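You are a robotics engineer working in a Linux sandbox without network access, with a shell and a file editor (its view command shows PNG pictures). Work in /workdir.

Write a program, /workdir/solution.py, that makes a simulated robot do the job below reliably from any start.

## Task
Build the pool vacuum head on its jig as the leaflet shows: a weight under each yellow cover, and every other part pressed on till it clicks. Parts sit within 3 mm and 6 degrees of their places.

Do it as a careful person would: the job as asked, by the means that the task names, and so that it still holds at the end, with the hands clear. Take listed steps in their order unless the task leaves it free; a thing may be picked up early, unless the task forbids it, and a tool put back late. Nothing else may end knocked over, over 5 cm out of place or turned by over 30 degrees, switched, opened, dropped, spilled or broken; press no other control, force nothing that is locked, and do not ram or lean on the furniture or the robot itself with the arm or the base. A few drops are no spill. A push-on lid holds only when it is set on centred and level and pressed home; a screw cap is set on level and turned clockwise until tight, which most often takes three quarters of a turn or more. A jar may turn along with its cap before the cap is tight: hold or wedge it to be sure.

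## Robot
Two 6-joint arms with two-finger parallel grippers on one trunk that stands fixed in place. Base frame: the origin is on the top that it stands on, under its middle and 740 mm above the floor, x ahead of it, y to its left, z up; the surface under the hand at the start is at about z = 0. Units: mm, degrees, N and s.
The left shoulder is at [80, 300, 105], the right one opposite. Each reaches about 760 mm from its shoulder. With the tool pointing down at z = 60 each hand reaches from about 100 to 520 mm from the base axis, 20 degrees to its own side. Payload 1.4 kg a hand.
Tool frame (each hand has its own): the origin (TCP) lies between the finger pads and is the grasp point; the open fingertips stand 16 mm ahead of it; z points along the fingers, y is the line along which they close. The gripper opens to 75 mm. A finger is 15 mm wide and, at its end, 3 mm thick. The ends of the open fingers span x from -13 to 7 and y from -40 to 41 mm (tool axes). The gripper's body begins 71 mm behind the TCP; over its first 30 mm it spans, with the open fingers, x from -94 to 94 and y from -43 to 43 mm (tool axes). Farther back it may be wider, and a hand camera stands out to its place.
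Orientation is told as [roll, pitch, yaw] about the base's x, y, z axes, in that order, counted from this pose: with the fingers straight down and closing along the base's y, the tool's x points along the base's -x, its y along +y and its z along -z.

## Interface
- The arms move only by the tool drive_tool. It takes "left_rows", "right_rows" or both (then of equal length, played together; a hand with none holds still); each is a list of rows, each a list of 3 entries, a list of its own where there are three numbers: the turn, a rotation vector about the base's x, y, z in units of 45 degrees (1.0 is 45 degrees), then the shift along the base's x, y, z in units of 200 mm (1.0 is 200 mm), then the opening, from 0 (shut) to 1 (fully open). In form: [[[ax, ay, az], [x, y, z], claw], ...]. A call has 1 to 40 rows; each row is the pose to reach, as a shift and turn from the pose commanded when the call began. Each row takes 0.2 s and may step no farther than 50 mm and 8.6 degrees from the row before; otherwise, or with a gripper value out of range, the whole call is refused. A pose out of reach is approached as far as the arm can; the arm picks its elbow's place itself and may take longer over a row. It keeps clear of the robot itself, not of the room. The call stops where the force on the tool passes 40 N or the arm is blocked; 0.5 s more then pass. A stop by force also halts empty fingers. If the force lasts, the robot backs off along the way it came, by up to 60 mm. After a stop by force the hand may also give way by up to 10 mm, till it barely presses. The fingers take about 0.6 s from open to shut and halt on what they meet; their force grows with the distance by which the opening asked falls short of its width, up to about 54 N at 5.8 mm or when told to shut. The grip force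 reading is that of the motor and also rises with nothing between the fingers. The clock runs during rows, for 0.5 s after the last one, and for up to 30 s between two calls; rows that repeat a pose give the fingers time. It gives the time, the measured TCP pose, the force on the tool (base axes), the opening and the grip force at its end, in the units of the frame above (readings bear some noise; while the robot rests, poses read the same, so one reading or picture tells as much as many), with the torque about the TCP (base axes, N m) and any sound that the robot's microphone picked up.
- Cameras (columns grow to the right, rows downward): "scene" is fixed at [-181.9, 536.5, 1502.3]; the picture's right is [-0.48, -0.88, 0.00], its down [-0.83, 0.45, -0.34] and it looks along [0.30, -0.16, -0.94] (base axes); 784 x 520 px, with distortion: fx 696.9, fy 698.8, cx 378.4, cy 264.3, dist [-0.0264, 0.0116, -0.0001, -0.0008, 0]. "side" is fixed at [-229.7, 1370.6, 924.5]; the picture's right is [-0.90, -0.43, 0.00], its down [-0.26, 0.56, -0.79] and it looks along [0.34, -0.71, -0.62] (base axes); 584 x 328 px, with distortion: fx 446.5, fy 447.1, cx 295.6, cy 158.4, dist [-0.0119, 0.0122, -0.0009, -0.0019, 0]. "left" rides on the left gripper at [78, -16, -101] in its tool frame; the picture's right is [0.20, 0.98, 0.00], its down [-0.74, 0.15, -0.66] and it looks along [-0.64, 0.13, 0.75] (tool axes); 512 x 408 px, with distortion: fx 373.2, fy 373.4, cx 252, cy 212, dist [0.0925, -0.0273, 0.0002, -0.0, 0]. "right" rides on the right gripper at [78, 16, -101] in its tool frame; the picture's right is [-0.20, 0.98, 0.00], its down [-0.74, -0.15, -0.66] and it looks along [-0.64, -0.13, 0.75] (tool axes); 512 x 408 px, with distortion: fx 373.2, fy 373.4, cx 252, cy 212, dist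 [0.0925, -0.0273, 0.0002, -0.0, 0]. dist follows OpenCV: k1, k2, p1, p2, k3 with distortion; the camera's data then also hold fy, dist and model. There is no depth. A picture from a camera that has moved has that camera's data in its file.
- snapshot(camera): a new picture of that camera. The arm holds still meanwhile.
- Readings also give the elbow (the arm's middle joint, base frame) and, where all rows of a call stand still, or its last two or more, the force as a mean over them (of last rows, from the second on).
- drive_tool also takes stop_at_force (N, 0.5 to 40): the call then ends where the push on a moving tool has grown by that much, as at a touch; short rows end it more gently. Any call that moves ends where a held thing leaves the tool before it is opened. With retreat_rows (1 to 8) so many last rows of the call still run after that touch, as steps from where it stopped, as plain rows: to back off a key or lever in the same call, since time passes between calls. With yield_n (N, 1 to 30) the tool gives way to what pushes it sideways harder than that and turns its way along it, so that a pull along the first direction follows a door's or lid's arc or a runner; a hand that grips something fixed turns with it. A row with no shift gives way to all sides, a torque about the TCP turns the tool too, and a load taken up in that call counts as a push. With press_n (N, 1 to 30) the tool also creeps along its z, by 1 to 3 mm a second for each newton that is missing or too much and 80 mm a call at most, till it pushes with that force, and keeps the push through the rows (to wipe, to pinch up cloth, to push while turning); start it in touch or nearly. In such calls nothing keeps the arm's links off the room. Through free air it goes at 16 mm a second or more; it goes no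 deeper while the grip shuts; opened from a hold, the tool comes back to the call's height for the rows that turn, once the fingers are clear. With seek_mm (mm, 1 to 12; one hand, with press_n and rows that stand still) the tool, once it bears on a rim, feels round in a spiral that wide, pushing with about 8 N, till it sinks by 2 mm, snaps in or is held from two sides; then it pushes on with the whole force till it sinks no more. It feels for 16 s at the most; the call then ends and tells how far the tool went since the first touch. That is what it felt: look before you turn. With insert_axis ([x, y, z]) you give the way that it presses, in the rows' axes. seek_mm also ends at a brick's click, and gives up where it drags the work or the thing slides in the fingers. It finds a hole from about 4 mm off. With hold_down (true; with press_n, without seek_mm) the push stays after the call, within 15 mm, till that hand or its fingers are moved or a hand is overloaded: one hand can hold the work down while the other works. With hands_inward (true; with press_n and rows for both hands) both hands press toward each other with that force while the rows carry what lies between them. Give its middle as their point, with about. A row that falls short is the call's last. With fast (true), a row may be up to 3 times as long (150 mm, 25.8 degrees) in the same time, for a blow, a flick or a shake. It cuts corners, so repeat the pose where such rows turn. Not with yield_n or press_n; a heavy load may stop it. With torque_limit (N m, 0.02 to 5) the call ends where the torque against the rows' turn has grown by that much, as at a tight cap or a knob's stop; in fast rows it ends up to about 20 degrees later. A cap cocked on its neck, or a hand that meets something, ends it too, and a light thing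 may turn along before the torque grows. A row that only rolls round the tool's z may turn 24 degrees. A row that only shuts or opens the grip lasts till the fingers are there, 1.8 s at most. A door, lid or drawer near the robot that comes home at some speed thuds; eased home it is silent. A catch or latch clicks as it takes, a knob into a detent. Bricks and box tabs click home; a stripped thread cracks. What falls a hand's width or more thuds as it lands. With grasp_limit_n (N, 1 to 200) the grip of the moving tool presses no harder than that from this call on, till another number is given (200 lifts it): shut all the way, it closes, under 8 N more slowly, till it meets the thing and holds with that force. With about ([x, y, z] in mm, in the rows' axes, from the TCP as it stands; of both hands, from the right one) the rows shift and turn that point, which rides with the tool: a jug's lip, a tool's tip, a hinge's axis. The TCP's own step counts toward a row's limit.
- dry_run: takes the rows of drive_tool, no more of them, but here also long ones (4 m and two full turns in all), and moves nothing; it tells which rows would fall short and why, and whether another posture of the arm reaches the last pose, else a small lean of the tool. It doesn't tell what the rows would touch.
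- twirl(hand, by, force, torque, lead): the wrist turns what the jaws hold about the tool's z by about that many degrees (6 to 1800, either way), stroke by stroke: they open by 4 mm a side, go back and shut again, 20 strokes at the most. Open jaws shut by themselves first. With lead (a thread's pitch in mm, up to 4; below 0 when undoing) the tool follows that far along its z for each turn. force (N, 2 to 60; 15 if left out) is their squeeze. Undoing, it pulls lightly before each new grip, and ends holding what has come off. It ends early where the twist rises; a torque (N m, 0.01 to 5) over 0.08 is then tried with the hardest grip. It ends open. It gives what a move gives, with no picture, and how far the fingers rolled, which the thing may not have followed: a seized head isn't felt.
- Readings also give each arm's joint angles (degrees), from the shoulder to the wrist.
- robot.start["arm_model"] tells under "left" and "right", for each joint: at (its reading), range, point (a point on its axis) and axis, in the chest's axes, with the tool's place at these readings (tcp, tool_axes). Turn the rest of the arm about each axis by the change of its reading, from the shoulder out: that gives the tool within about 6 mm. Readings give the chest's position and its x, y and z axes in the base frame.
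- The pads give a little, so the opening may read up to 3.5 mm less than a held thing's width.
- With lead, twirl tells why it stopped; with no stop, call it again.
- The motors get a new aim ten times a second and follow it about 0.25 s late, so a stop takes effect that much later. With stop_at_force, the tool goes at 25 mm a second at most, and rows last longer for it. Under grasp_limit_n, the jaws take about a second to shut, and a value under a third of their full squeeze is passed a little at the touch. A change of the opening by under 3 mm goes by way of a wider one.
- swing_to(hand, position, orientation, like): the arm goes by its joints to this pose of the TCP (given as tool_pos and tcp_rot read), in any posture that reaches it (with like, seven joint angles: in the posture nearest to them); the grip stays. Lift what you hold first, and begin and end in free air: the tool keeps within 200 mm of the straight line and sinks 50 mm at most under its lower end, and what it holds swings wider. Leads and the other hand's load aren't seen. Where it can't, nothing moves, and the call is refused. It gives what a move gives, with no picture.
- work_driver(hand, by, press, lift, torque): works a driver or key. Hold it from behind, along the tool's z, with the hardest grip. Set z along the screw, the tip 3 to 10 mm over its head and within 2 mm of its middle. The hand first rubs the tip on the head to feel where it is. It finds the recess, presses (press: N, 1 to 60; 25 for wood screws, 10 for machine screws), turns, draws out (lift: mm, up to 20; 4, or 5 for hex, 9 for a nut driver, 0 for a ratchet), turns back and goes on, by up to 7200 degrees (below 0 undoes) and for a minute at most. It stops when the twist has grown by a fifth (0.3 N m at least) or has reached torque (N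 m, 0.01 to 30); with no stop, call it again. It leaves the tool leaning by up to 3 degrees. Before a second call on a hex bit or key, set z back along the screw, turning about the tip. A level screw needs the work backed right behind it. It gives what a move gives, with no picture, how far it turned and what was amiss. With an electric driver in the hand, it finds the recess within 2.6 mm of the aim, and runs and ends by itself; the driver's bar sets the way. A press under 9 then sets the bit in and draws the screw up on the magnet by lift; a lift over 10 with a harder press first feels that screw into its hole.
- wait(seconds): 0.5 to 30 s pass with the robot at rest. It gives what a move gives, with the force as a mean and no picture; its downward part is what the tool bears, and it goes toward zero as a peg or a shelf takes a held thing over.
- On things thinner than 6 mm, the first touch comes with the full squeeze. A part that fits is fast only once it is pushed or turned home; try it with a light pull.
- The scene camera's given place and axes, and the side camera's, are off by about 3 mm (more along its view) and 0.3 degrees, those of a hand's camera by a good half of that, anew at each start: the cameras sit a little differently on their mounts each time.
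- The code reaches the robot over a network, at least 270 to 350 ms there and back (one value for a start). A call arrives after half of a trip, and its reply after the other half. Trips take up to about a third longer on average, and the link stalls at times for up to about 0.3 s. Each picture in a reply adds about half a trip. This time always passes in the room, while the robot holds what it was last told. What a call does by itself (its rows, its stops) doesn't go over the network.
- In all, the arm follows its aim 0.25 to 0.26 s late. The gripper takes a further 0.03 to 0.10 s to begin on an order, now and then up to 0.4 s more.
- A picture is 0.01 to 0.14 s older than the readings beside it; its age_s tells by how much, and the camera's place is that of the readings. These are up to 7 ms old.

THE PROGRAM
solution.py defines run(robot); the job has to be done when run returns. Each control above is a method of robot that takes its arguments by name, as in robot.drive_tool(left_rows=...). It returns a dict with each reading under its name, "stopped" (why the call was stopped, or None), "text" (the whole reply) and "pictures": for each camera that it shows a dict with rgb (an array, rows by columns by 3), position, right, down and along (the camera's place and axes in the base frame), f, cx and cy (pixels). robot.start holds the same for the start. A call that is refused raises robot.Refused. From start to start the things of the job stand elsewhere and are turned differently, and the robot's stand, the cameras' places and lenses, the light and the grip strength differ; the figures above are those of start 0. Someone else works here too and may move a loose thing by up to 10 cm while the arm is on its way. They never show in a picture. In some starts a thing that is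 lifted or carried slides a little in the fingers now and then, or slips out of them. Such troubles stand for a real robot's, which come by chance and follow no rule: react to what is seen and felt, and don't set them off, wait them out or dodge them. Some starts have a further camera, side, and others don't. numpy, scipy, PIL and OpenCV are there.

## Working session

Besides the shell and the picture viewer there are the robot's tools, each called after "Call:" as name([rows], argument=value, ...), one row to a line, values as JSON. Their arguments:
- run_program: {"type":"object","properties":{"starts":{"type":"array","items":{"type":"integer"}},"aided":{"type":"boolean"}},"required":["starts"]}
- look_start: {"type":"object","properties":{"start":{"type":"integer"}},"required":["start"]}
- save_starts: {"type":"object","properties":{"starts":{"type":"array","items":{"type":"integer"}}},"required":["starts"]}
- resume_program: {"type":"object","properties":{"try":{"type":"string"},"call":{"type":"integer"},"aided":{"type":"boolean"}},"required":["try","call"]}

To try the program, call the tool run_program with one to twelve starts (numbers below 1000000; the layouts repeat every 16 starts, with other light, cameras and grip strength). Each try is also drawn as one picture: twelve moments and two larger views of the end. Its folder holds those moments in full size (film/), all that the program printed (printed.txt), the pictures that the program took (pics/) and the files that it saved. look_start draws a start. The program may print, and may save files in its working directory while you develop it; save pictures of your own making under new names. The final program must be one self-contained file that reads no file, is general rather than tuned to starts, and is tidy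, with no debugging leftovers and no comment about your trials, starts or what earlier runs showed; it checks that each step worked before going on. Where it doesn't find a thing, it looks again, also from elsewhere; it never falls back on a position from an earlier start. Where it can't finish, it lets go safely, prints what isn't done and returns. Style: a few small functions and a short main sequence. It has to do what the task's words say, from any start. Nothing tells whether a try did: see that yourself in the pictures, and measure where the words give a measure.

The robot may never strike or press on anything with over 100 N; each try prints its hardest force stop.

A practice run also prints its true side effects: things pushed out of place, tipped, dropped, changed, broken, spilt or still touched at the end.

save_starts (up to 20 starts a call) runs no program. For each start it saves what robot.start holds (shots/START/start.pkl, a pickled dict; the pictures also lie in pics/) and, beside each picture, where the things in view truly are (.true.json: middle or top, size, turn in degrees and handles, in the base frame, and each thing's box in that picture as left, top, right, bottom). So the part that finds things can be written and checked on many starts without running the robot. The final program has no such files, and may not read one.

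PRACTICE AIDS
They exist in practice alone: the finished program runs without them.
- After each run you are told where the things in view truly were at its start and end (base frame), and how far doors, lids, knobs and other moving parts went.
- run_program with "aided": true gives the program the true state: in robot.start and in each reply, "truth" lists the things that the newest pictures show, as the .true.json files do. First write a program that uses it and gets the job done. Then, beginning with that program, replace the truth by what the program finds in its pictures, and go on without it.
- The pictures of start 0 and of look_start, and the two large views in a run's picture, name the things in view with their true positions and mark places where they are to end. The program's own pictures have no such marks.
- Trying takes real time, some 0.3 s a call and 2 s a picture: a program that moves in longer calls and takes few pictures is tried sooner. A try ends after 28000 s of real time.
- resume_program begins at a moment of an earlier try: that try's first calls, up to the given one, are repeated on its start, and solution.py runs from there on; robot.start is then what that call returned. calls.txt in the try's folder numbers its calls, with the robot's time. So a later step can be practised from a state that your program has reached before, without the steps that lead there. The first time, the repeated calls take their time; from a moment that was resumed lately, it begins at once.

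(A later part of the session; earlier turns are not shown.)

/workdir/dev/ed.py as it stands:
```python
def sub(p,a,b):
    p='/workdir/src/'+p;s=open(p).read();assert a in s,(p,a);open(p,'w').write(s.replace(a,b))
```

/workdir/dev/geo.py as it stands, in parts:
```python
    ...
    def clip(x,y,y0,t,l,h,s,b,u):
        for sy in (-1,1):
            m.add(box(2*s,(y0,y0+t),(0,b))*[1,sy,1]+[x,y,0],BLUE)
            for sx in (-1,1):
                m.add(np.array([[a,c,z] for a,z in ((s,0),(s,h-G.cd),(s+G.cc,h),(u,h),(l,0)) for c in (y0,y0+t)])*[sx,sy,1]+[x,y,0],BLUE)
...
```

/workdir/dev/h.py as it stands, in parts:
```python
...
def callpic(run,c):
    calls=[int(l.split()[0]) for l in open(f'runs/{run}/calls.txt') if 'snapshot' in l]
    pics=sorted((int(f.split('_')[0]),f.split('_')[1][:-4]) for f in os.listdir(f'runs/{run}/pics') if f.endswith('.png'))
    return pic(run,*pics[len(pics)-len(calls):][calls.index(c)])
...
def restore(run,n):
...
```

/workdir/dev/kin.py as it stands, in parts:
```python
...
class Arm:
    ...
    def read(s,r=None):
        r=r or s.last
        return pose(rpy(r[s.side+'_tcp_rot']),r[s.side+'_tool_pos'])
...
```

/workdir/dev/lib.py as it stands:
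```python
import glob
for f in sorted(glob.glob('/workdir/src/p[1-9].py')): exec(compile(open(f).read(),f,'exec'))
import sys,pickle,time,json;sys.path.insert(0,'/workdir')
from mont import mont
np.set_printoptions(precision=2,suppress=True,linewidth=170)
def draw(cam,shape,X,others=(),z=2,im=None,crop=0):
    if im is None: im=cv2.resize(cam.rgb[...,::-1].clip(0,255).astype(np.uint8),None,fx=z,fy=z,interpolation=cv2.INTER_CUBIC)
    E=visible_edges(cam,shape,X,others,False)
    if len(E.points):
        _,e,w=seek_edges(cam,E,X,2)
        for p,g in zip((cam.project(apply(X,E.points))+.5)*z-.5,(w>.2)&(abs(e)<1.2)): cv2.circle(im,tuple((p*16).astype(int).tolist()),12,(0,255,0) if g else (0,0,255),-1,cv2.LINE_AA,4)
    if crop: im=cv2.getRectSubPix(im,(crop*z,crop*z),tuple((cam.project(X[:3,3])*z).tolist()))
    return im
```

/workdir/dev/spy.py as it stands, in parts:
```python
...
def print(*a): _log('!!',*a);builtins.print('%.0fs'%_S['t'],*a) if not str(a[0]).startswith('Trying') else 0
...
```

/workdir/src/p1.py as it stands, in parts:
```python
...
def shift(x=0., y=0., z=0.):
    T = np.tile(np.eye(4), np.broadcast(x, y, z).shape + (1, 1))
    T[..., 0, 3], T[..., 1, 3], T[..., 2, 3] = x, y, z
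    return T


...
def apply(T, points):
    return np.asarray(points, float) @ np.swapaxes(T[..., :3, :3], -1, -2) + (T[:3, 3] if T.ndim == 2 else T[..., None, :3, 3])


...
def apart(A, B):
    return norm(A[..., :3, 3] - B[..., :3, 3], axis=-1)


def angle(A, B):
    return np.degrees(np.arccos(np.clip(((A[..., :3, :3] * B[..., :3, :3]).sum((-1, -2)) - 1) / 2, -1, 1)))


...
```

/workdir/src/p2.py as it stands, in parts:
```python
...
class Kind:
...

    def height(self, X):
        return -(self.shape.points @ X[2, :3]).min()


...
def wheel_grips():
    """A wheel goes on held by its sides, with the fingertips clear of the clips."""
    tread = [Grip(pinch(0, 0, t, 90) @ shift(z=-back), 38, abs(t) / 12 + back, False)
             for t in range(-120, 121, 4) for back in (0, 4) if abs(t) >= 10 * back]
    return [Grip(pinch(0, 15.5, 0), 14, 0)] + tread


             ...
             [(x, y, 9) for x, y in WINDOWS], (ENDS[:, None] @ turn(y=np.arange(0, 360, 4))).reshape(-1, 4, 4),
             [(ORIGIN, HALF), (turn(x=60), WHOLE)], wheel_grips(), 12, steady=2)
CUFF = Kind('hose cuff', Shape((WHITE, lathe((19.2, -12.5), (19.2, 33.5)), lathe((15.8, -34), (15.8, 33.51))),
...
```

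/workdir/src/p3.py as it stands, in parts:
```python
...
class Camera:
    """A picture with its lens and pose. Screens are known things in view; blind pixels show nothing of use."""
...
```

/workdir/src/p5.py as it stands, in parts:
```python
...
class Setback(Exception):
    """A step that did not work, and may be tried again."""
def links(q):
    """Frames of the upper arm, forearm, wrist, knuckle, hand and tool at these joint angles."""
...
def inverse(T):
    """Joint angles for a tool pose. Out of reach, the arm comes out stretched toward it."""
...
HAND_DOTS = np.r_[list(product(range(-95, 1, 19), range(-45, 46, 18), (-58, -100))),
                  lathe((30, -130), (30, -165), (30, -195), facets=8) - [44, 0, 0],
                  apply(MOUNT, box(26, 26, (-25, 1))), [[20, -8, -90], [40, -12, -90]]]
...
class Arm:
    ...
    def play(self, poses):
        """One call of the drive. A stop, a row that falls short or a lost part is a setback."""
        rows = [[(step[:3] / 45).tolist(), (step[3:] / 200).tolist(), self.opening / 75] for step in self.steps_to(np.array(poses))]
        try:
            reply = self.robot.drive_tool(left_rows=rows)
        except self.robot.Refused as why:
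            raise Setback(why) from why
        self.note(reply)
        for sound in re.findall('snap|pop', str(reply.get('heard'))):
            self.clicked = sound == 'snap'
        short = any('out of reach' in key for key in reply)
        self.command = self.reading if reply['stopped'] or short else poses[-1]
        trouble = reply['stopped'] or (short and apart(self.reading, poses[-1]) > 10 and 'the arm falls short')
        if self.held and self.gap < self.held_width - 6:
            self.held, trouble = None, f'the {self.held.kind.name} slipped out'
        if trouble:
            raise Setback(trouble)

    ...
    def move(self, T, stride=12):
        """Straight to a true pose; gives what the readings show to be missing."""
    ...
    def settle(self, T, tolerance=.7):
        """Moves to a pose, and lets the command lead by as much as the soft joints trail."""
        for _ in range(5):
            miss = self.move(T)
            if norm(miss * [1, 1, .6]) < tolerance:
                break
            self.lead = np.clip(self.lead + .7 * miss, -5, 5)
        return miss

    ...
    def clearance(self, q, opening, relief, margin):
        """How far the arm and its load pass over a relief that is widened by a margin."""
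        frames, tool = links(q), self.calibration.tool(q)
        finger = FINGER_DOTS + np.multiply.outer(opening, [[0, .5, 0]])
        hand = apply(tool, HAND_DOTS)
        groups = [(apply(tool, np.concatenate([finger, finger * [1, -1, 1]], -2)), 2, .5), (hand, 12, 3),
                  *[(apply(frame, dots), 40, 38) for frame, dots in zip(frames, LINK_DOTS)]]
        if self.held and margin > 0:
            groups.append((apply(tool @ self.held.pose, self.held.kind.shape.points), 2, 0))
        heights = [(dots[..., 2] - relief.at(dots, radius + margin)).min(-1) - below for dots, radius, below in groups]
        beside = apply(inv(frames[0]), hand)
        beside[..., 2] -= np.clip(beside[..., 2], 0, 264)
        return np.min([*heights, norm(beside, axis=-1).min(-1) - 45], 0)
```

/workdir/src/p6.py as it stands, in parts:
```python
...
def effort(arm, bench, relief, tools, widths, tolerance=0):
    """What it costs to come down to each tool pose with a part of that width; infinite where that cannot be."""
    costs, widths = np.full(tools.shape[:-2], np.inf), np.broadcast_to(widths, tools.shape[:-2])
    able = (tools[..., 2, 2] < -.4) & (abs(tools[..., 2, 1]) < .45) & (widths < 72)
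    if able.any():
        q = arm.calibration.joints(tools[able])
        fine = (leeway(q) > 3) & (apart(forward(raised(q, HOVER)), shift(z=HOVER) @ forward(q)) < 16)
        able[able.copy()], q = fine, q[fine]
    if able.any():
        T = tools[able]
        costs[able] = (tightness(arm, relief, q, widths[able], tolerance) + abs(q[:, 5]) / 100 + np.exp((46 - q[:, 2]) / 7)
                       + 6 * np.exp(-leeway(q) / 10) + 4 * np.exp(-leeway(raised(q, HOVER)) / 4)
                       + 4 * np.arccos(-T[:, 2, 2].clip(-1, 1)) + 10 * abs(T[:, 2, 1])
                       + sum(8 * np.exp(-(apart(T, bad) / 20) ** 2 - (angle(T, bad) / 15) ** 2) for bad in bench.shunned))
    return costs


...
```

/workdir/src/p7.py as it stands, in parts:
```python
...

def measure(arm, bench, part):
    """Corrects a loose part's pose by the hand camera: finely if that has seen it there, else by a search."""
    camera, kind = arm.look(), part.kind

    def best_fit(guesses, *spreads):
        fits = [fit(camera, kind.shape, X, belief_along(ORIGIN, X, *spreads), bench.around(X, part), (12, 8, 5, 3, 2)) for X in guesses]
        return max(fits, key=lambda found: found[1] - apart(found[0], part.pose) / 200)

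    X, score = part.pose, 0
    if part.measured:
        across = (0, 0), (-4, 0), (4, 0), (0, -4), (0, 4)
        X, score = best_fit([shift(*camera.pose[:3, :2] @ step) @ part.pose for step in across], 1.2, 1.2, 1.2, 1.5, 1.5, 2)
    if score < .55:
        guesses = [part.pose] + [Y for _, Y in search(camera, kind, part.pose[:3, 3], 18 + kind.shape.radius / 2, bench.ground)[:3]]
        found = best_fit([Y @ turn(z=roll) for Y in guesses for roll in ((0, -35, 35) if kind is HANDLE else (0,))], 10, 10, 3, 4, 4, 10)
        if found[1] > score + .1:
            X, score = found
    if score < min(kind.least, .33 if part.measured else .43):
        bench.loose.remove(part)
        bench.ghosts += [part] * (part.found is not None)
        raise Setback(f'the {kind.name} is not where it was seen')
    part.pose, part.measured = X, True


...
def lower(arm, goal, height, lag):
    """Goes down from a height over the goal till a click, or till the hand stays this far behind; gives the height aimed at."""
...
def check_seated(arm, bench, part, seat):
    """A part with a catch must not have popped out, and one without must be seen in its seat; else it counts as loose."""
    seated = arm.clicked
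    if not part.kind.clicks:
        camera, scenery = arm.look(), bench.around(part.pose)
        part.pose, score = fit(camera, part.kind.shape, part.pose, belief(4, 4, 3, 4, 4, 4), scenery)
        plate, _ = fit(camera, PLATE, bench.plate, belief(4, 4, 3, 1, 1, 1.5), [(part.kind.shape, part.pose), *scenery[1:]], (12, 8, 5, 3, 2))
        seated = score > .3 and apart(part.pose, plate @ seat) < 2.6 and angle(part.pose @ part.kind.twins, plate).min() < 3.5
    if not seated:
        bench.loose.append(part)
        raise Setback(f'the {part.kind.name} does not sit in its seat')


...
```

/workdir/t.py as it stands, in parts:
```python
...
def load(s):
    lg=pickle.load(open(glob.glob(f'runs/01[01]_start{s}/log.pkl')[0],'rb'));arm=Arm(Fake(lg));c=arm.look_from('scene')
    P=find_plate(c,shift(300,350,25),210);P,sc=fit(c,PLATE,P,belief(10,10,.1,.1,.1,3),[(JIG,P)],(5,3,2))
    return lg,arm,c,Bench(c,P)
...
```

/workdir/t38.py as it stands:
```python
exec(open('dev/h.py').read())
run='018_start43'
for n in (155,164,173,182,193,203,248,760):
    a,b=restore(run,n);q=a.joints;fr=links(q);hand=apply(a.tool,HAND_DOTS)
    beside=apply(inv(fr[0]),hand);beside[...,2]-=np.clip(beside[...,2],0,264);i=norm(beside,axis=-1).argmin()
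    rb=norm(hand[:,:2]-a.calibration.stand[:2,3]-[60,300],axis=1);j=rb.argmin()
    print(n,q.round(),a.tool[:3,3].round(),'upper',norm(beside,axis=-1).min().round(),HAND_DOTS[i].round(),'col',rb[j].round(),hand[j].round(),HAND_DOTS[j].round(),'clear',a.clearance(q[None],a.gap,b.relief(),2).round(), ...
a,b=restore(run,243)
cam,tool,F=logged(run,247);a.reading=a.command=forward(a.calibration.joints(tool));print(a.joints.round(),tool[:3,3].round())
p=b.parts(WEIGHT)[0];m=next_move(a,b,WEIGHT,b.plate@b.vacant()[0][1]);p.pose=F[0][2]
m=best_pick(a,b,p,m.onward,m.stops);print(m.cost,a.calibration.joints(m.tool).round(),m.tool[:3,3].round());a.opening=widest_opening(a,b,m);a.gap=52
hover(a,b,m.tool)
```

```bash
cd /workdir; python - <<'E'
exec(open('/workdir/dev/ed.py').read())
sub('p7.py','''    part.pose, part.measured = X, True
''','''    part.pose, part.measured = kind.twin(X, part.pose), True
''')
sub('p2.py','''    def height(self, X):
''','''    def twin(self, X, like):
        """The same pose of the part as X, told so that it is turned most like another."""
        return X @ self.twins[angle(X @ self.twins, like).argmin()]

    def height(self, X):
''')
sub('p7.py','''        measure(arm, bench, part)
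        if apart(before, part.pose) < 4:
''','''        measure(arm, bench, part)
        if apart(before, part.pose) > 15 or angle(before, part.pose) > 20:
            raise Setback(f'the {name} lies otherwise than it seemed')
        if apart(before, part.pose) < 4:
''')
sub('p7.py','''angle(part.pose @ part.kind.twins, plate).min() < 3.5''','''angle(part.kind.twin(part.pose, plate), plate) < 3.5''')
sub('p5.py','''norm(beside, axis=-1).min(-1) - 45]''','''norm(beside, axis=-1).min(-1) - 72]''')
sub('p2.py','''wheel_grips(), 12, steady=2)''','''wheel_grips(), 24, steady=2)''')
sub('p5.py','''apart(self.reading, poses[-1]) > 10 and''','''apart(self.reading, poses[-1]) > 20 and''')
sub('p5.py','''        """Moves to a pose, and lets the command lead by as much as the soft joints trail."""
        for _ in range(5):
            miss = self.move(T)
            if norm(miss * [1, 1, .6]) < tolerance:
                break
''','''        """Moves to a pose, and lets the command lead by as much as the soft joints trail, unless the hand is blocked."""
        miss = np.full(3, np.inf)
        for _ in range(5):
            before, miss = miss, self.move(T)
            if norm(miss * [1, 1, .6]) < tolerance or norm(miss) > max(4, .8 * norm(before)):
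                break
''')
sub('p6.py','''8 * np.exp(-(apart(T, bad) / 20) ** 2 -''','''8 * np.exp(-(norm((T - bad)[:, :2, 3], axis=1) / 20) ** 2 -''')
E
cat > t39.py <<'E'
exec(open('dev/h.py').read())
for q in ([36,-28,139,55,99,35],[58,-21,145,55,91,26],[-27,-12,130,62,91,-27],[96,-34,130,70,91,-108]):
    q=np.array(q,float);fr=links(q);hand=apply(fr[-1],HAND_DOTS)
    beside=apply(inv(fr[0]),hand);beside[...,2]-=np.clip(beside[...,2],0,264);print(q,norm(beside,axis=-1).min())
for n in (155,164,173,182,193,203):
    a,b=restore('018_start43',n);q=a.joints;fr=links(q);hand=apply(fr[-1],HAND_DOTS)
    beside=apply(inv(fr[0]),hand);beside[...,2]-=np.clip(beside[...,2],0,264);print(q.round(),norm(beside,axis=-1).min())
E
python t39.py
```

```text
[ 36. -28. 139.  55.  99.  35.] 94.33371821207335
[ 58. -21. 145.  55.  91.  26.] 68.02483882747
[-27. -12. 130.  62.  91. -27.] 68.49645904721659
[  96.  -34.  130.   70.   91. -108.] 113.48507711321626
[ 77. -20. 140.  63.  92. -47.] 78.41336118296219
[ 77. -21. 138.  67.  92. -47.] 76.95443257433976
[ 77. -22. 138.  67.  92. -47.] 76.1823587970383
[ 77. -20. 138.  66.  92. -47.] 77.39316963889617
[ 77. -19. 140.  63.  92. -48.] 78.55341239620867
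[ 77. -21. 141.  63.  93. -47.] 77.36801494650668
```

```bash
cd /workdir; cat > t39.py <<'E'
exec(open('dev/h.py').read())
def bes(q):
    fr=links(q);hand=apply(fr[-1],HAND_DOTS)
    beside=apply(inv(fr[0]),hand);beside[...,2]-=np.clip(beside[...,2],0,264);r=norm(hand[:,:2]-[60,300],axis=1);return norm(beside,axis=-1).min().round(),r.min().round(),hand[r.argmin(),2].round()
L=[]
for run in sorted(glob.glob('runs/01[3-8]*')):
    for f in glob.glob(run+'/f*.pkl'):
        pose,tool,gap,keep=pickle.load(open(f,'rb'))
        try: p=callpic(run[5:],int(f[-8:-4])) if norm(tool[:2,3]-[60,300])<200 else None
        except Exception as e: continue
        if p is None: continue
        q=inverse(Camera(p).pose@inv(MOUNT));L.append((*bes(q),q.round(),f))
L.sort(key=lambda l:l[0])
for l in L[:25]: print(*l)
for n in (155,164,173,182,193,203):
    a,b=restore('018_start43',n);print(bes(a.joints))
E
python t39.py
```

```text
46.0 41.0 189.0 [ -1. -18. 130.  67.  89.   1.] runs/015_start36/f0465.pkl
47.0 61.0 163.0 [ 74.  -7. 132.  61.  91. -14.] runs/015_start36/f0091.pkl
48.0 46.0 192.0 [  1. -15. 129.  68.  91.  -2.] runs/018_start42/f0542.pkl
50.0 48.0 191.0 [  0. -16. 129.  68.  91.   1.] runs/015_start34/f0586.pkl
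55.0 62.0 151.0 [ 53. -19. 141.  61.  92.  19.] runs/018_start43/f0214.pkl
56.0 45.0 220.0 [  1. -16. 123.  75.  91.  -1.] runs/018_start42/f0538.pkl
58.0 48.0 216.0 [  1. -16. 123.  74.  91.   2.] runs/015_start34/f0583.pkl
58.0 45.0 220.0 [ -1. -17. 123.  74.  89.   1.] runs/015_start36/f0463.pkl
58.0 70.0 196.0 [ 73.  -5. 125.  70.  91. -11.] runs/015_start36/f0088.pkl
58.0 70.0 212.0 [  2.  -4. 123.  75.  92.   0.] runs/018_start43/f0878.pkl
61.0 62.0 182.0 [ 52. -21. 135.  68.  92.  19.] runs/018_start43/f0210.pkl
63.0 63.0 186.0 [ 53. -20. 134.  70.  92.  19.] runs/018_start43/f0200.pkl
64.0 81.0 242.0 [  2.  -1. 116.  82.  92.  -0.] runs/018_start43/f0874.pkl
65.0 67.0 206.0 [ 32. -11. 123.  71.  92.   6.] runs/018_start43/f0826.pkl
74.0 77.0 207.0 [-32. -10. 123.  72.  92.  11.] runs/018_start43/f1000.pkl
74.0 86.0 147.0 [  8. -12. 130.  52.  93.   6.] runs/018_start43/f0519.pkl
75.0 87.0 153.0 [  7. -10. 129.  54.  93.   5.] runs/018_start43/f0134.pkl
75.0 82.0 196.0 [-24.  -9. 124.  68.  93. -25.] runs/018_start43/f0981.pkl
76.0 80.0 191.0 [-29. -11. 125.  66.  89. -27.] runs/015_start36/f0499.pkl
76.0 81.0 197.0 [-24.  -9. 124.  68.  93. -26.] runs/018_start43/f1020.pkl
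77.0 84.0 195.0 [-24.  -8. 124.  68.  93. -26.] runs/018_start43/f1006.pkl
78.0 80.0 185.0 [-29. -14. 127.  64.  91. -28.] runs/015_start34/f0686.pkl
78.0 77.0 205.0 [-11. -13. 120.  67.  92.  -3.] runs/018_start43/f1119.pkl
78.0 90.0 165.0 [ 77. -22. 136.  69.  92. -47.] runs/018_start43/f0171.pkl
78.0 87.0 165.0 [ 75. -22. 136.  69.  91. -45.] runs/018_start43/f0152.pkl
(np.float64(78.0), np.float64(92.0), np.float64(142.0))
(np.float64(77.0), np.float64(92.0), np.float64(155.0))
(np.float64(76.0), np.float64(91.0), np.float64(157.0))
(np.float64(77.0), np.float64(91.0), np.float64(154.0))
(np.float64(79.0), np.float64(94.0), np.float64(143.0))
(np.float64(77.0), np.float64(91.0), np.float64(179.0))
```

```bash
cd /workdir; cat > t39.py <<'E'
exec(open('dev/h.py').read())
def bes(q):
    fr=links(q);hand=apply(fr[-1],HAND_DOTS);h=apply(inv(fr[0]),hand);out=[]
    for w in (0,30,60,90):
        d=h.copy();d[:,1]-=d[:,1].clip(-w,w);out.append(int(norm(d,axis=1).min()))
    return out,h[norm(d,axis=1).argmin()].round()
L=[]
for run in sorted(glob.glob('runs/01[3-8]*')):
    for f in glob.glob(run+'/f*.pkl'):
        pose,tool,gap,keep=pickle.load(open(f,'rb'))
        if norm(tool[:2,3]-[60,300])>230: continue
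        try: p=callpic(run[5:],int(f[-8:-4]))
        except Exception as e: continue
        T=Camera(p).pose@inv(MOUNT)
        if 'wei' in keep[0][0].lower() and tool[2,3]<62: T=shift(z=-18)@T
        q=inverse(T);L.append((*bes(q),q.round(),f))
L.sort(key=lambda l:l[0][2])
for l in L[:16]: print(*l)
for n in (155,164,173,182,193,203):
    a,b=restore('018_start43',n);print(bes(a.joints))
E
python t39.py
```

```text
[51, 28, 24, 24] [ 24. -46.   1.] [ 53. -17. 144.  56.  92.  19.] runs/018_start43/f0214.pkl
[57, 57, 57, 57] [44.  2. 37.] [ 74.  -5. 135.  57.  91. -14.] runs/015_start36/f0091.pkl
[75, 62, 60, 60] [ 41. -45.  45.] [ 52. -21. 135.  68.  92.  19.] runs/018_start43/f0210.pkl
[98, 76, 63, 59] [53. 86. 28.] [ 53. -10. 140.  56.  93. -47.] runs/015_start37/f0026.pkl
[79, 67, 65, 65] [ 43. -46.  49.] [ 53. -20. 134.  70.  92.  19.] runs/018_start43/f0200.pkl
[78, 78, 67, 66] [49. 71. 45.] [ 75. -22. 136.  69.  91. -45.] runs/018_start43/f0152.pkl
[77, 77, 68, 66] [50. 74. 44.] [ 77. -22. 136.  69.  92. -47.] runs/018_start43/f0171.pkl
[78, 78, 69, 68] [51. 74. 46.] [ 78. -21. 136.  70.  92. -46.] runs/018_start43/f0180.pkl
[77, 77, 69, 67] [51. 75. 45.] [ 77. -22. 136.  69.  92. -47.] runs/018_start43/f0162.pkl
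[78, 78, 70, 68] [52. 76. 45.] [ 76. -21. 136.  70.  92. -48.] runs/018_start43/f0189.pkl
[74, 71, 71, 71] [ 69. -19.  19.] [  7.  -9. 132.  50.  93.   5.] runs/018_start43/f0134.pkl
[92, 77, 71, 69] [ 63. -72.  30.] [ 33. -23. 134.  60. 100.  30.] runs/018_start43/f0833.pkl
[74, 73, 73, 73] [54. -8. 50.] [ -1. -18. 130.  67.  89.   1.] runs/015_start36/f0465.pkl
[95, 80, 73, 71] [ 66. -74.  29.] [ 34. -23. 133.  61. 101.  32.] runs/018_start43/f0799.pkl
[95, 79, 73, 72] [ 65. -75.  30.] [ 34. -23. 133.  61. 101.  32.] runs/018_start43/f0843.pkl
[79, 76, 76, 76] [ 71. -21.  28.] [  8. -12. 130.  52.  93.   6.] runs/018_start43/f0519.pkl
([78, 66, 51, 49], array([44., 75., 24.]))
([76, 74, 61, 59], array([48., 75., 36.]))
([76, 75, 62, 60], array([48., 76., 37.]))
([77, 73, 60, 58], array([47., 75., 34.]))
([78, 69, 53, 51], array([45., 76., 24.]))
([77, 66, 51, 49], array([43., 75., 24.]))
```

```bash
cd /workdir; python - <<'E'
exec(open('/workdir/dev/ed.py').read())
sub('p5.py','''norm(beside, axis=-1).min(-1) - 72]''','''norm(beside, axis=-1).min(-1) - 40]''')
sub('p5.py','''        beside = apply(inv(frames[0]), hand)
''','''        beside = apply(inv(frames[0]) @ frames[-1], HAND_DOTS)
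''')
sub('p5.py','''        hand = apply(tool, HAND_DOTS)
''','')
sub('p5.py','''(hand, 12, 3),''','''(apply(tool, HAND_DOTS), 12, 3),''')
sub('p6.py','''sum(8 * np.exp(''','''sum(12 * np.exp(''')
E
grep -n "hand" src/p5.py | head -20; python t38.py 2>&1 | head -3
```

```text
18:    """Frames of the upper arm, forearm, wrist, knuckle, hand and tool at these joint angles."""
24:    hand = knuckle @ turn(z=q[5])
25:    return upper, fore, wrist, knuckle, hand, hand @ FLANGE
34:    hand = inv(BASE) @ T @ inv(FLANGE)
35:    x, y, z = np.moveaxis(hand[..., :3, 3], -1, 0)
37:    R = turn(z=-np.degrees(azimuth)) @ hand
74:    """Errors of the arm's stand (6), of its joints (5) and of the hand camera's mount (6)."""
186:        """Moves to a pose, and lets the command lead by as much as the soft joints trail, unless the hand is blocked."""
200:        """The hand camera's picture, once the hand has come to rest."""
155 [ 77. -20. 140.  63.  92. -47.] [105. 171.  45.] upper 67.0 [ 84. -31. -92.] col 90.0 [128. 276. 156.] [ 101.  -34. -111.] clear [28.] stand [-18.   2.   1.]
164 [ 77. -21. 138.  67.  92. -47.] [106. 175.  57.] upper 70.0 [ 84. -31. -92.] col 91.0 [129. 277. 169.] [ 101.  -34. -111.] clear [32.] stand [-18.   2.   1.]
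173 [ 77. -22. 138.  67.  92. -47.] [104. 175.  59.] upper 70.0 [ 84. -31. -92.] col 90.0 [122. 260. 187.] [  82.  -30. -128.] clear [35.] stand [-18.   2.   1.]
```

Call:
run_program(starts=[38,33,37,41,34,47])

```text
start 38: the program ran to its end; ended at 3183 s after 1340 calls; force stops 0; side effects: none; picture: runs/019_start38/film.png
truly, at the start (base frame, mm): steel weight middle [150.0, 94.0, 7.0], turned 144.0 degrees; steel weight middle [276.0, 62.0, 7.0], turned -69.0 degrees; steel weight middle [557.0, -9.0, 7.0], turned 38.0 degrees; steel weight middle [401.0, 138.0, 7.0], turned -29.0 degrees; vacuum wheel middle [168.0, 569.0, 18.0], turned -34.0 degrees; vacuum wheel middle [602.0, 750.0, 18.0], turned 148.0 degrees; vacuum wheel middle [345.0, 776.0, 28.0], turned -40.0 degrees; vacuum wheel middle [123.0, 664.0, 18.0], turned -88.0 degrees; vacuum wheel middle [210.0, 663.0, 18.0], turned 87.0 degrees; vacuum wheel middle [414.0, 612.0, 18.0], turned -94.0 degrees; vacuum wheel middle [582.0, 664.0, 18.0], turned -48.0 degrees; vacuum wheel middle [227.0, 855.0, 18.0], turned -169.0 degrees; weight cover middle [466.0, 348.0, 9.0], turned -69.0 degrees; weight cover middle [461.0, 241.0, 9.0], turned 21.0 degrees; weight cover middle [480.0, 60.0, 9.0], turned 175.0 degrees; weight cover middle [566.0, 106.0, 9.0], turned 106.0 degrees
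truly, at the end (base frame, mm): steel weight middle [314.0, 473.0, 32.0], turned -90.0 degrees; steel weight middle [314.0, 264.0, 32.0], turned -90.0 degrees; steel weight middle [315.0, 536.0, 32.0], turned 90.0 degrees; steel weight middle [314.0, 326.0, 32.0], turned -90.0 degrees; vacuum wheel middle [373.0, 255.0, 34.0], turned -89.0 degrees; vacuum wheel middle [730.0, 653.0, 14.0], turned -43.0 degrees; vacuum wheel middle [257.0, 255.0, 34.0], turned -90.0 degrees; vacuum wheel middle [373.0, 350.0, 34.0], turned -90.0 degrees; vacuum wheel middle [373.0, 450.0, 34.0], turned -89.0 degrees; vacuum wheel middle [373.0, 545.0, 34.0], turned -90.0 degrees; vacuum wheel middle [257.0, 450.0, 34.0], turned -90.0 degrees; vacuum wheel middle [257.0, 350.0, 34.0], turned 91.0 degrees; weight cover middle [315.0, 264.0, 34.0], turned -90.0 degrees; weight cover middle [315.0, 326.0, 34.0], turned 90.0 degrees; weight cover middle [315.0, 474.0, 34.0], turned 90.0 degrees; weight cover middle [315.0, 536.0, 34.0], turned 90.0 degrees
3183s Not fitted: 1 x wheel, 1 x hose cuff, 1 x handle

start 33: the program ran to its end; ended at 1650 s after 596 calls; force stops 0; side effects: none; picture: runs/019_start33/film.png
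truly, at the start (base frame, mm): steel weight middle [345.0, 104.0, 7.0], turned -78.0 degrees; steel weight middle [444.0, 87.0, 7.0], turned 134.0 degrees; steel weight middle [593.0, -37.0, 7.0], turned -98.0 degrees; steel weight middle [207.0, 47.0, 7.0], turned 53.0 degrees; vacuum wheel middle [625.0, 711.0, 18.0], turned 72.0 degrees; vacuum wheel middle [360.0, 683.0, 27.0], turned 105.0 degrees; vacuum wheel middle [490.0, 818.0, 18.0], turned -71.0 degrees; vacuum wheel middle [372.0, 584.0, 18.0], turned 158.0 degrees; vacuum wheel middle [213.0, 610.0, 18.0], turned -125.0 degrees; vacuum wheel middle [641.0, 647.0, 18.0], turned -1.0 degrees; vacuum wheel middle [391.0, 826.0, 18.0], turned 148.0 degrees; vacuum wheel middle [478.0, 477.0, 18.0], turned -104.0 degrees; weight cover middle [364.0, -46.0, 9.0], turned -28.0 degrees; weight cover middle [470.0, 190.0, 9.0], turned -93.0 degrees; weight cover middle [469.0, 317.0, 9.0], turned 167.0 degrees; weight cover middle [451.0, -43.0, 9.0], turned -91.0 degrees
truly, at the end (base frame, mm): steel weight middle [315.0, 276.0, 32.0], turned -90.0 degrees; steel weight middle [314.0, 424.0, 32.0], turned -90.0 degrees; steel weight middle [315.0, 485.0, 32.0], turned -90.0 degrees; vacuum wheel middle [625.0, 711.0, 18.0], turned 72.0 degrees; vacuum wheel middle [373.0, 495.0, 34.0], turned 91.0 degrees; vacuum wheel middle [257.0, 300.0, 34.0], turned -90.0 degrees; vacuum wheel middle [373.0, 300.0, 34.0], turned 90.0 degrees; vacuum wheel middle [373.0, 205.0, 34.0], turned 90.0 degrees; vacuum wheel middle [641.0, 647.0, 18.0], turned -1.0 degrees; vacuum wheel middle [257.0, 205.0, 34.0], turned 90.0 degrees; vacuum wheel middle [373.0, 400.0, 34.0], turned -90.0 degrees; weight cover middle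 [315.0, 424.0, 34.0], turned -90.0 degrees; weight cover middle [315.0, 276.0, 34.0], turned -90.0 degrees; weight cover middle [315.0, 214.0, 34.0], turned -90.0 degrees; weight cover middle [315.0, 486.0, 34.0], turned -90.0 degrees; hose cuff middle [451.0, 406.0, 34.0], turned 80.0 degrees
1650s Not fitted: 2 x wheel, 1 x hose cuff, 1 x handle

start 37: the program ran to its end; ended at 1596 s after 912 calls; force stops 0; side effects: none; picture: runs/019_start37/film.png
truly, at the start (base frame, mm): steel weight middle [166.0, 191.0, 7.0], turned 172.0 degrees; steel weight middle [119.0, 2.0, 7.0], turned 174.0 degrees; steel weight middle [614.0, 46.0, 7.0], turned -151.0 degrees; steel weight middle [490.0, 15.0, 7.0], turned -73.0 degrees; vacuum wheel middle [310.0, 569.0, 18.0], turned -165.0 degrees; vacuum wheel middle [486.0, 826.0, 18.0], turned -47.0 degrees; vacuum wheel middle [368.0, 802.0, 18.0], turned -58.0 degrees; vacuum wheel middle [111.0, 625.0, 18.0], turned -17.0 degrees; vacuum wheel middle [206.0, 605.0, 18.0], turned 63.0 degrees; vacuum wheel middle [205.0, 781.0, 18.0], turned -101.0 degrees; vacuum wheel middle [554.0, 627.0, 18.0], turned 104.0 degrees; vacuum wheel middle [394.0, 572.0, 18.0], turned -140.0 degrees; weight cover middle [478.0, 285.0, 9.0], turned -97.0 degrees; weight cover middle [368.0, 71.0, 9.0], turned -145.0 degrees; weight cover middle [267.0, 73.0, 9.0], turned -66.0 degrees; weight cover middle [533.0, -67.0, 9.0], turned -8.0 degrees
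truly, at the end (base frame, mm): steel weight middle [315.0, 214.0, 32.0], turned -89.0 degrees; steel weight middle [316.0, 276.0, 32.0], turned -90.0 degrees; steel weight middle [315.0, 424.0, 32.0], turned 90.0 degrees; vacuum wheel middle [373.0, 400.0, 34.0], turned 91.0 degrees; vacuum wheel middle [257.0, 400.0, 34.0], turned -89.0 degrees; vacuum wheel middle [258.0, 205.0, 34.0], turned -90.0 degrees; vacuum wheel middle [374.0, 205.0, 34.0], turned -89.0 degrees; vacuum wheel middle [373.0, 300.0, 34.0], turned -89.0 degrees; vacuum wheel middle [257.0, 495.0, 34.0], turned 91.0 degrees; vacuum wheel middle [373.0, 495.0, 34.0], turned 91.0 degrees; vacuum wheel middle [257.0, 300.0, 34.0], turned 90.0 degrees; weight cover middle [315.0, 424.0, 34.0], turned -90.0 degrees; weight cover middle [315.0, 276.0, 34.0], turned -90.0 degrees; weight cover middle [316.0, 214.0, 34.0], turned -90.0 degrees; weight cover middle [315.0, 486.0, 34.0], turned 90.0 degrees; hose cuff middle [301.0, 350.0, 60.0], turned 136.0 degrees
1596s The vacuum head is built.

start 41: the program ran to its end; ended at 1781 s after 910 calls; force stops 0; side effects: none; picture: runs/019_start41/film.png
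truly, at the start (base frame, mm): steel weight middle [360.0, 2.0, 7.0], turned -20.0 degrees; steel weight middle [124.0, 92.0, 7.0], turned -29.0 degrees; steel weight middle [356.0, 103.0, 7.0], turned 164.0 degrees; steel weight middle [187.0, 1.0, 7.0], turned 143.0 degrees; vacuum wheel middle [178.0, 687.0, 18.0], turned 51.0 degrees; vacuum wheel middle [509.0, 777.0, 18.0], turned 108.0 degrees; vacuum wheel middle [343.0, 666.0, 27.0], turned -40.0 degrees; vacuum wheel middle [182.0, 612.0, 18.0], turned -70.0 degrees; vacuum wheel middle [288.0, 841.0, 18.0], turned 37.0 degrees; vacuum wheel middle [502.0, 630.0, 18.0], turned 12.0 degrees; vacuum wheel middle [273.0, 766.0, 18.0], turned -123.0 degrees; vacuum wheel middle [322.0, 587.0, 14.0], turned -63.0 degrees; weight cover middle [426.0, 241.0, 9.0], turned 31.0 degrees; weight cover middle [224.0, 85.0, 9.0], turned 89.0 degrees; weight cover middle [431.0, 124.0, 9.0], turned -87.0 degrees; weight cover middle [581.0, 31.0, 9.0], turned -158.0 degrees
truly, at the end (base frame, mm): steel weight middle [264.0, 424.0, 32.0], turned 90.0 degrees; steel weight middle [266.0, 485.0, 32.0], turned 90.0 degrees; steel weight middle [266.0, 275.0, 32.0], turned -90.0 degrees; steel weight middle [265.0, 214.0, 32.0], turned -90.0 degrees; vacuum wheel middle [323.0, 400.0, 34.0], turned -90.0 degrees; vacuum wheel middle [509.0, 777.0, 18.0], turned 108.0 degrees; vacuum wheel middle [323.0, 300.0, 34.0], turned -90.0 degrees; vacuum wheel middle [323.0, 205.0, 34.0], turned -89.0 degrees; vacuum wheel middle [207.0, 205.0, 34.0], turned 90.0 degrees; vacuum wheel middle [207.0, 400.0, 34.0], turned -90.0 degrees; vacuum wheel middle [323.0, 495.0, 34.0], turned -90.0 degrees; vacuum wheel middle [207.0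, 300.0, 34.0], turned -90.0 degrees; weight cover middle [265.0, 276.0, 34.0], turned 90.0 degrees; weight cover middle [265.0, 214.0, 34.0], turned 90.0 degrees; weight cover middle [265.0, 424.0, 34.0], turned -90.0 degrees; weight cover middle [265.0, 486.0, 34.0], turned -90.0 degrees
1781s Not fitted: 1 x wheel, 1 x hose cuff, 1 x handle

start 34: the program ran to its end; ended at 1572 s after 838 calls; force stops 0; side effects: none; picture: runs/019_start34/film.png
truly, at the start (base frame, mm): steel weight middle [186.0, 28.0, 7.0], turned 81.0 degrees; steel weight middle [259.0, -53.0, 7.0], turned 127.0 degrees; steel weight middle [600.0, 17.0, 7.0], turned -68.0 degrees; steel weight middle [262.0, 73.0, 7.0], turned -89.0 degrees; vacuum wheel middle [486.0, 805.0, 18.0], turned -174.0 degrees; vacuum wheel middle [310.0, 560.0, 18.0], turned -89.0 degrees; vacuum wheel middle [504.0, 672.0, 18.0], turned -160.0 degrees; vacuum wheel middle [111.0, 506.0, 18.0], turned 0.0 degrees; vacuum wheel middle [383.0, 805.0, 18.0], turned -133.0 degrees; vacuum wheel middle [405.0, 346.0, 18.0], turned -66.0 degrees; vacuum wheel middle [161.0, 641.0, 18.0], turned -59.0 degrees; vacuum wheel middle [165.0, 745.0, 18.0], turned -164.0 degrees; weight cover middle [411.0, 235.0, 9.0], turned -97.0 degrees; weight cover middle [378.0, -76.0, 9.0], turned -43.0 degrees; weight cover middle [361.0, 97.0, 9.0], turned -106.0 degrees; weight cover middle [403.0, 18.0, 9.0], turned -83.0 degrees
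truly, at the end (base frame, mm): steel weight middle [264.0, 215.0, 32.0], turned 90.0 degrees; steel weight middle [264.0, 277.0, 32.0], turned -90.0 degrees; steel weight middle [264.0, 487.0, 32.0], turned -90.0 degrees; vacuum wheel middle [207.0, 496.0, 34.0], turned 90.0 degrees; vacuum wheel middle [323.0, 401.0, 34.0], turned -90.0 degrees; vacuum wheel middle [207.0, 401.0, 34.0], turned 89.0 degrees; vacuum wheel middle [323.0, 206.0, 34.0], turned -89.0 degrees; vacuum wheel middle [207.0, 301.0, 34.0], turned 90.0 degrees; vacuum wheel middle [323.0, 301.0, 34.0], turned -90.0 degrees; vacuum wheel middle [323.0, 496.0, 34.0], turned -90.0 degrees; vacuum wheel middle [207.0, 206.0, 34.0], turned 90.0 degrees; weight cover middle [265.0, 277.0, 34.0], turned -90.0 degrees; weight cover middle [265.0, 487.0, 34.0], turned -90.0 degrees; weight cover middle [265.0, 215.0, 34.0], turned -90.0 degrees; weight cover middle [265.0, 425.0, 34.0], turned -90.0 degrees; hose cuff middle [251.0, 351.0, 60.0], turned 175.0 degrees
1572s The vacuum head is built.

start 47: the program ran to its end; ended at 1568 s after 857 calls; force stops 0; side effects: none; picture: runs/019_start47/film.png
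truly, at the start (base frame, mm): steel weight middle [321.0, -23.0, 7.0], turned -33.0 degrees; steel weight middle [380.0, -85.0, 7.0], turned 94.0 degrees; steel weight middle [361.0, 85.0, 7.0], turned -111.0 degrees; steel weight middle [129.0, 22.0, 7.0], turned 103.0 degrees; vacuum wheel middle [346.0, 789.0, 14.0], turned 134.0 degrees; vacuum wheel middle [354.0, 662.0, 27.0], turned 77.0 degrees; vacuum wheel middle [564.0, 613.0, 18.0], turned 121.0 degrees; vacuum wheel middle [145.0, 511.0, 18.0], turned -102.0 degrees; vacuum wheel middle [402.0, 565.0, 18.0], turned -90.0 degrees; vacuum wheel middle [250.0, 602.0, 18.0], turned -119.0 degrees; vacuum wheel middle [562.0, 757.0, 18.0], turned 53.0 degrees; vacuum wheel middle [222.0, 803.0, 18.0], turned -67.0 degrees; weight cover middle [473.0, 205.0, 9.0], turned -46.0 degrees; weight cover middle [244.0, 48.0, 9.0], turned -156.0 degrees; weight cover middle [470.0, 114.0, 9.0], turned -86.0 degrees; weight cover middle [589.0, 25.0, 9.0], turned 33.0 degrees
truly, at the end (base frame, mm): steel weight middle [315.0, 277.0, 32.0], turned 90.0 degrees; steel weight middle [314.0, 424.0, 32.0], turned 90.0 degrees; steel weight middle [315.0, 215.0, 32.0], turned -90.0 degrees; steel weight middle [315.0, 486.0, 32.0], turned 90.0 degrees; vacuum wheel middle [257.0, 400.0, 34.0], turned 91.0 degrees; vacuum wheel middle [257.0, 205.0, 34.0], turned -89.0 degrees; vacuum wheel middle [373.0, 495.0, 34.0], turned 91.0 degrees; vacuum wheel middle [373.0, 205.0, 34.0], turned -90.0 degrees; vacuum wheel middle [373.0, 400.0, 34.0], turned -90.0 degrees; vacuum wheel middle [373.0, 300.0, 34.0], turned -89.0 degrees; vacuum wheel middle [257.0, 495.0, 34.0], turned 90.0 degrees; vacuum wheel middle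 [257.0, 300.0, 34.0], turned -90.0 degrees; weight cover middle [315.0, 424.0, 34.0], turned -90.0 degrees; weight cover middle [315.0, 214.0, 34.0], turned -90.0 degrees; weight cover middle [315.0, 276.0, 34.0], turned -90.0 degrees; weight cover middle [315.0, 486.0, 34.0], turned 90.0 degrees
1568s The vacuum head is built.
```

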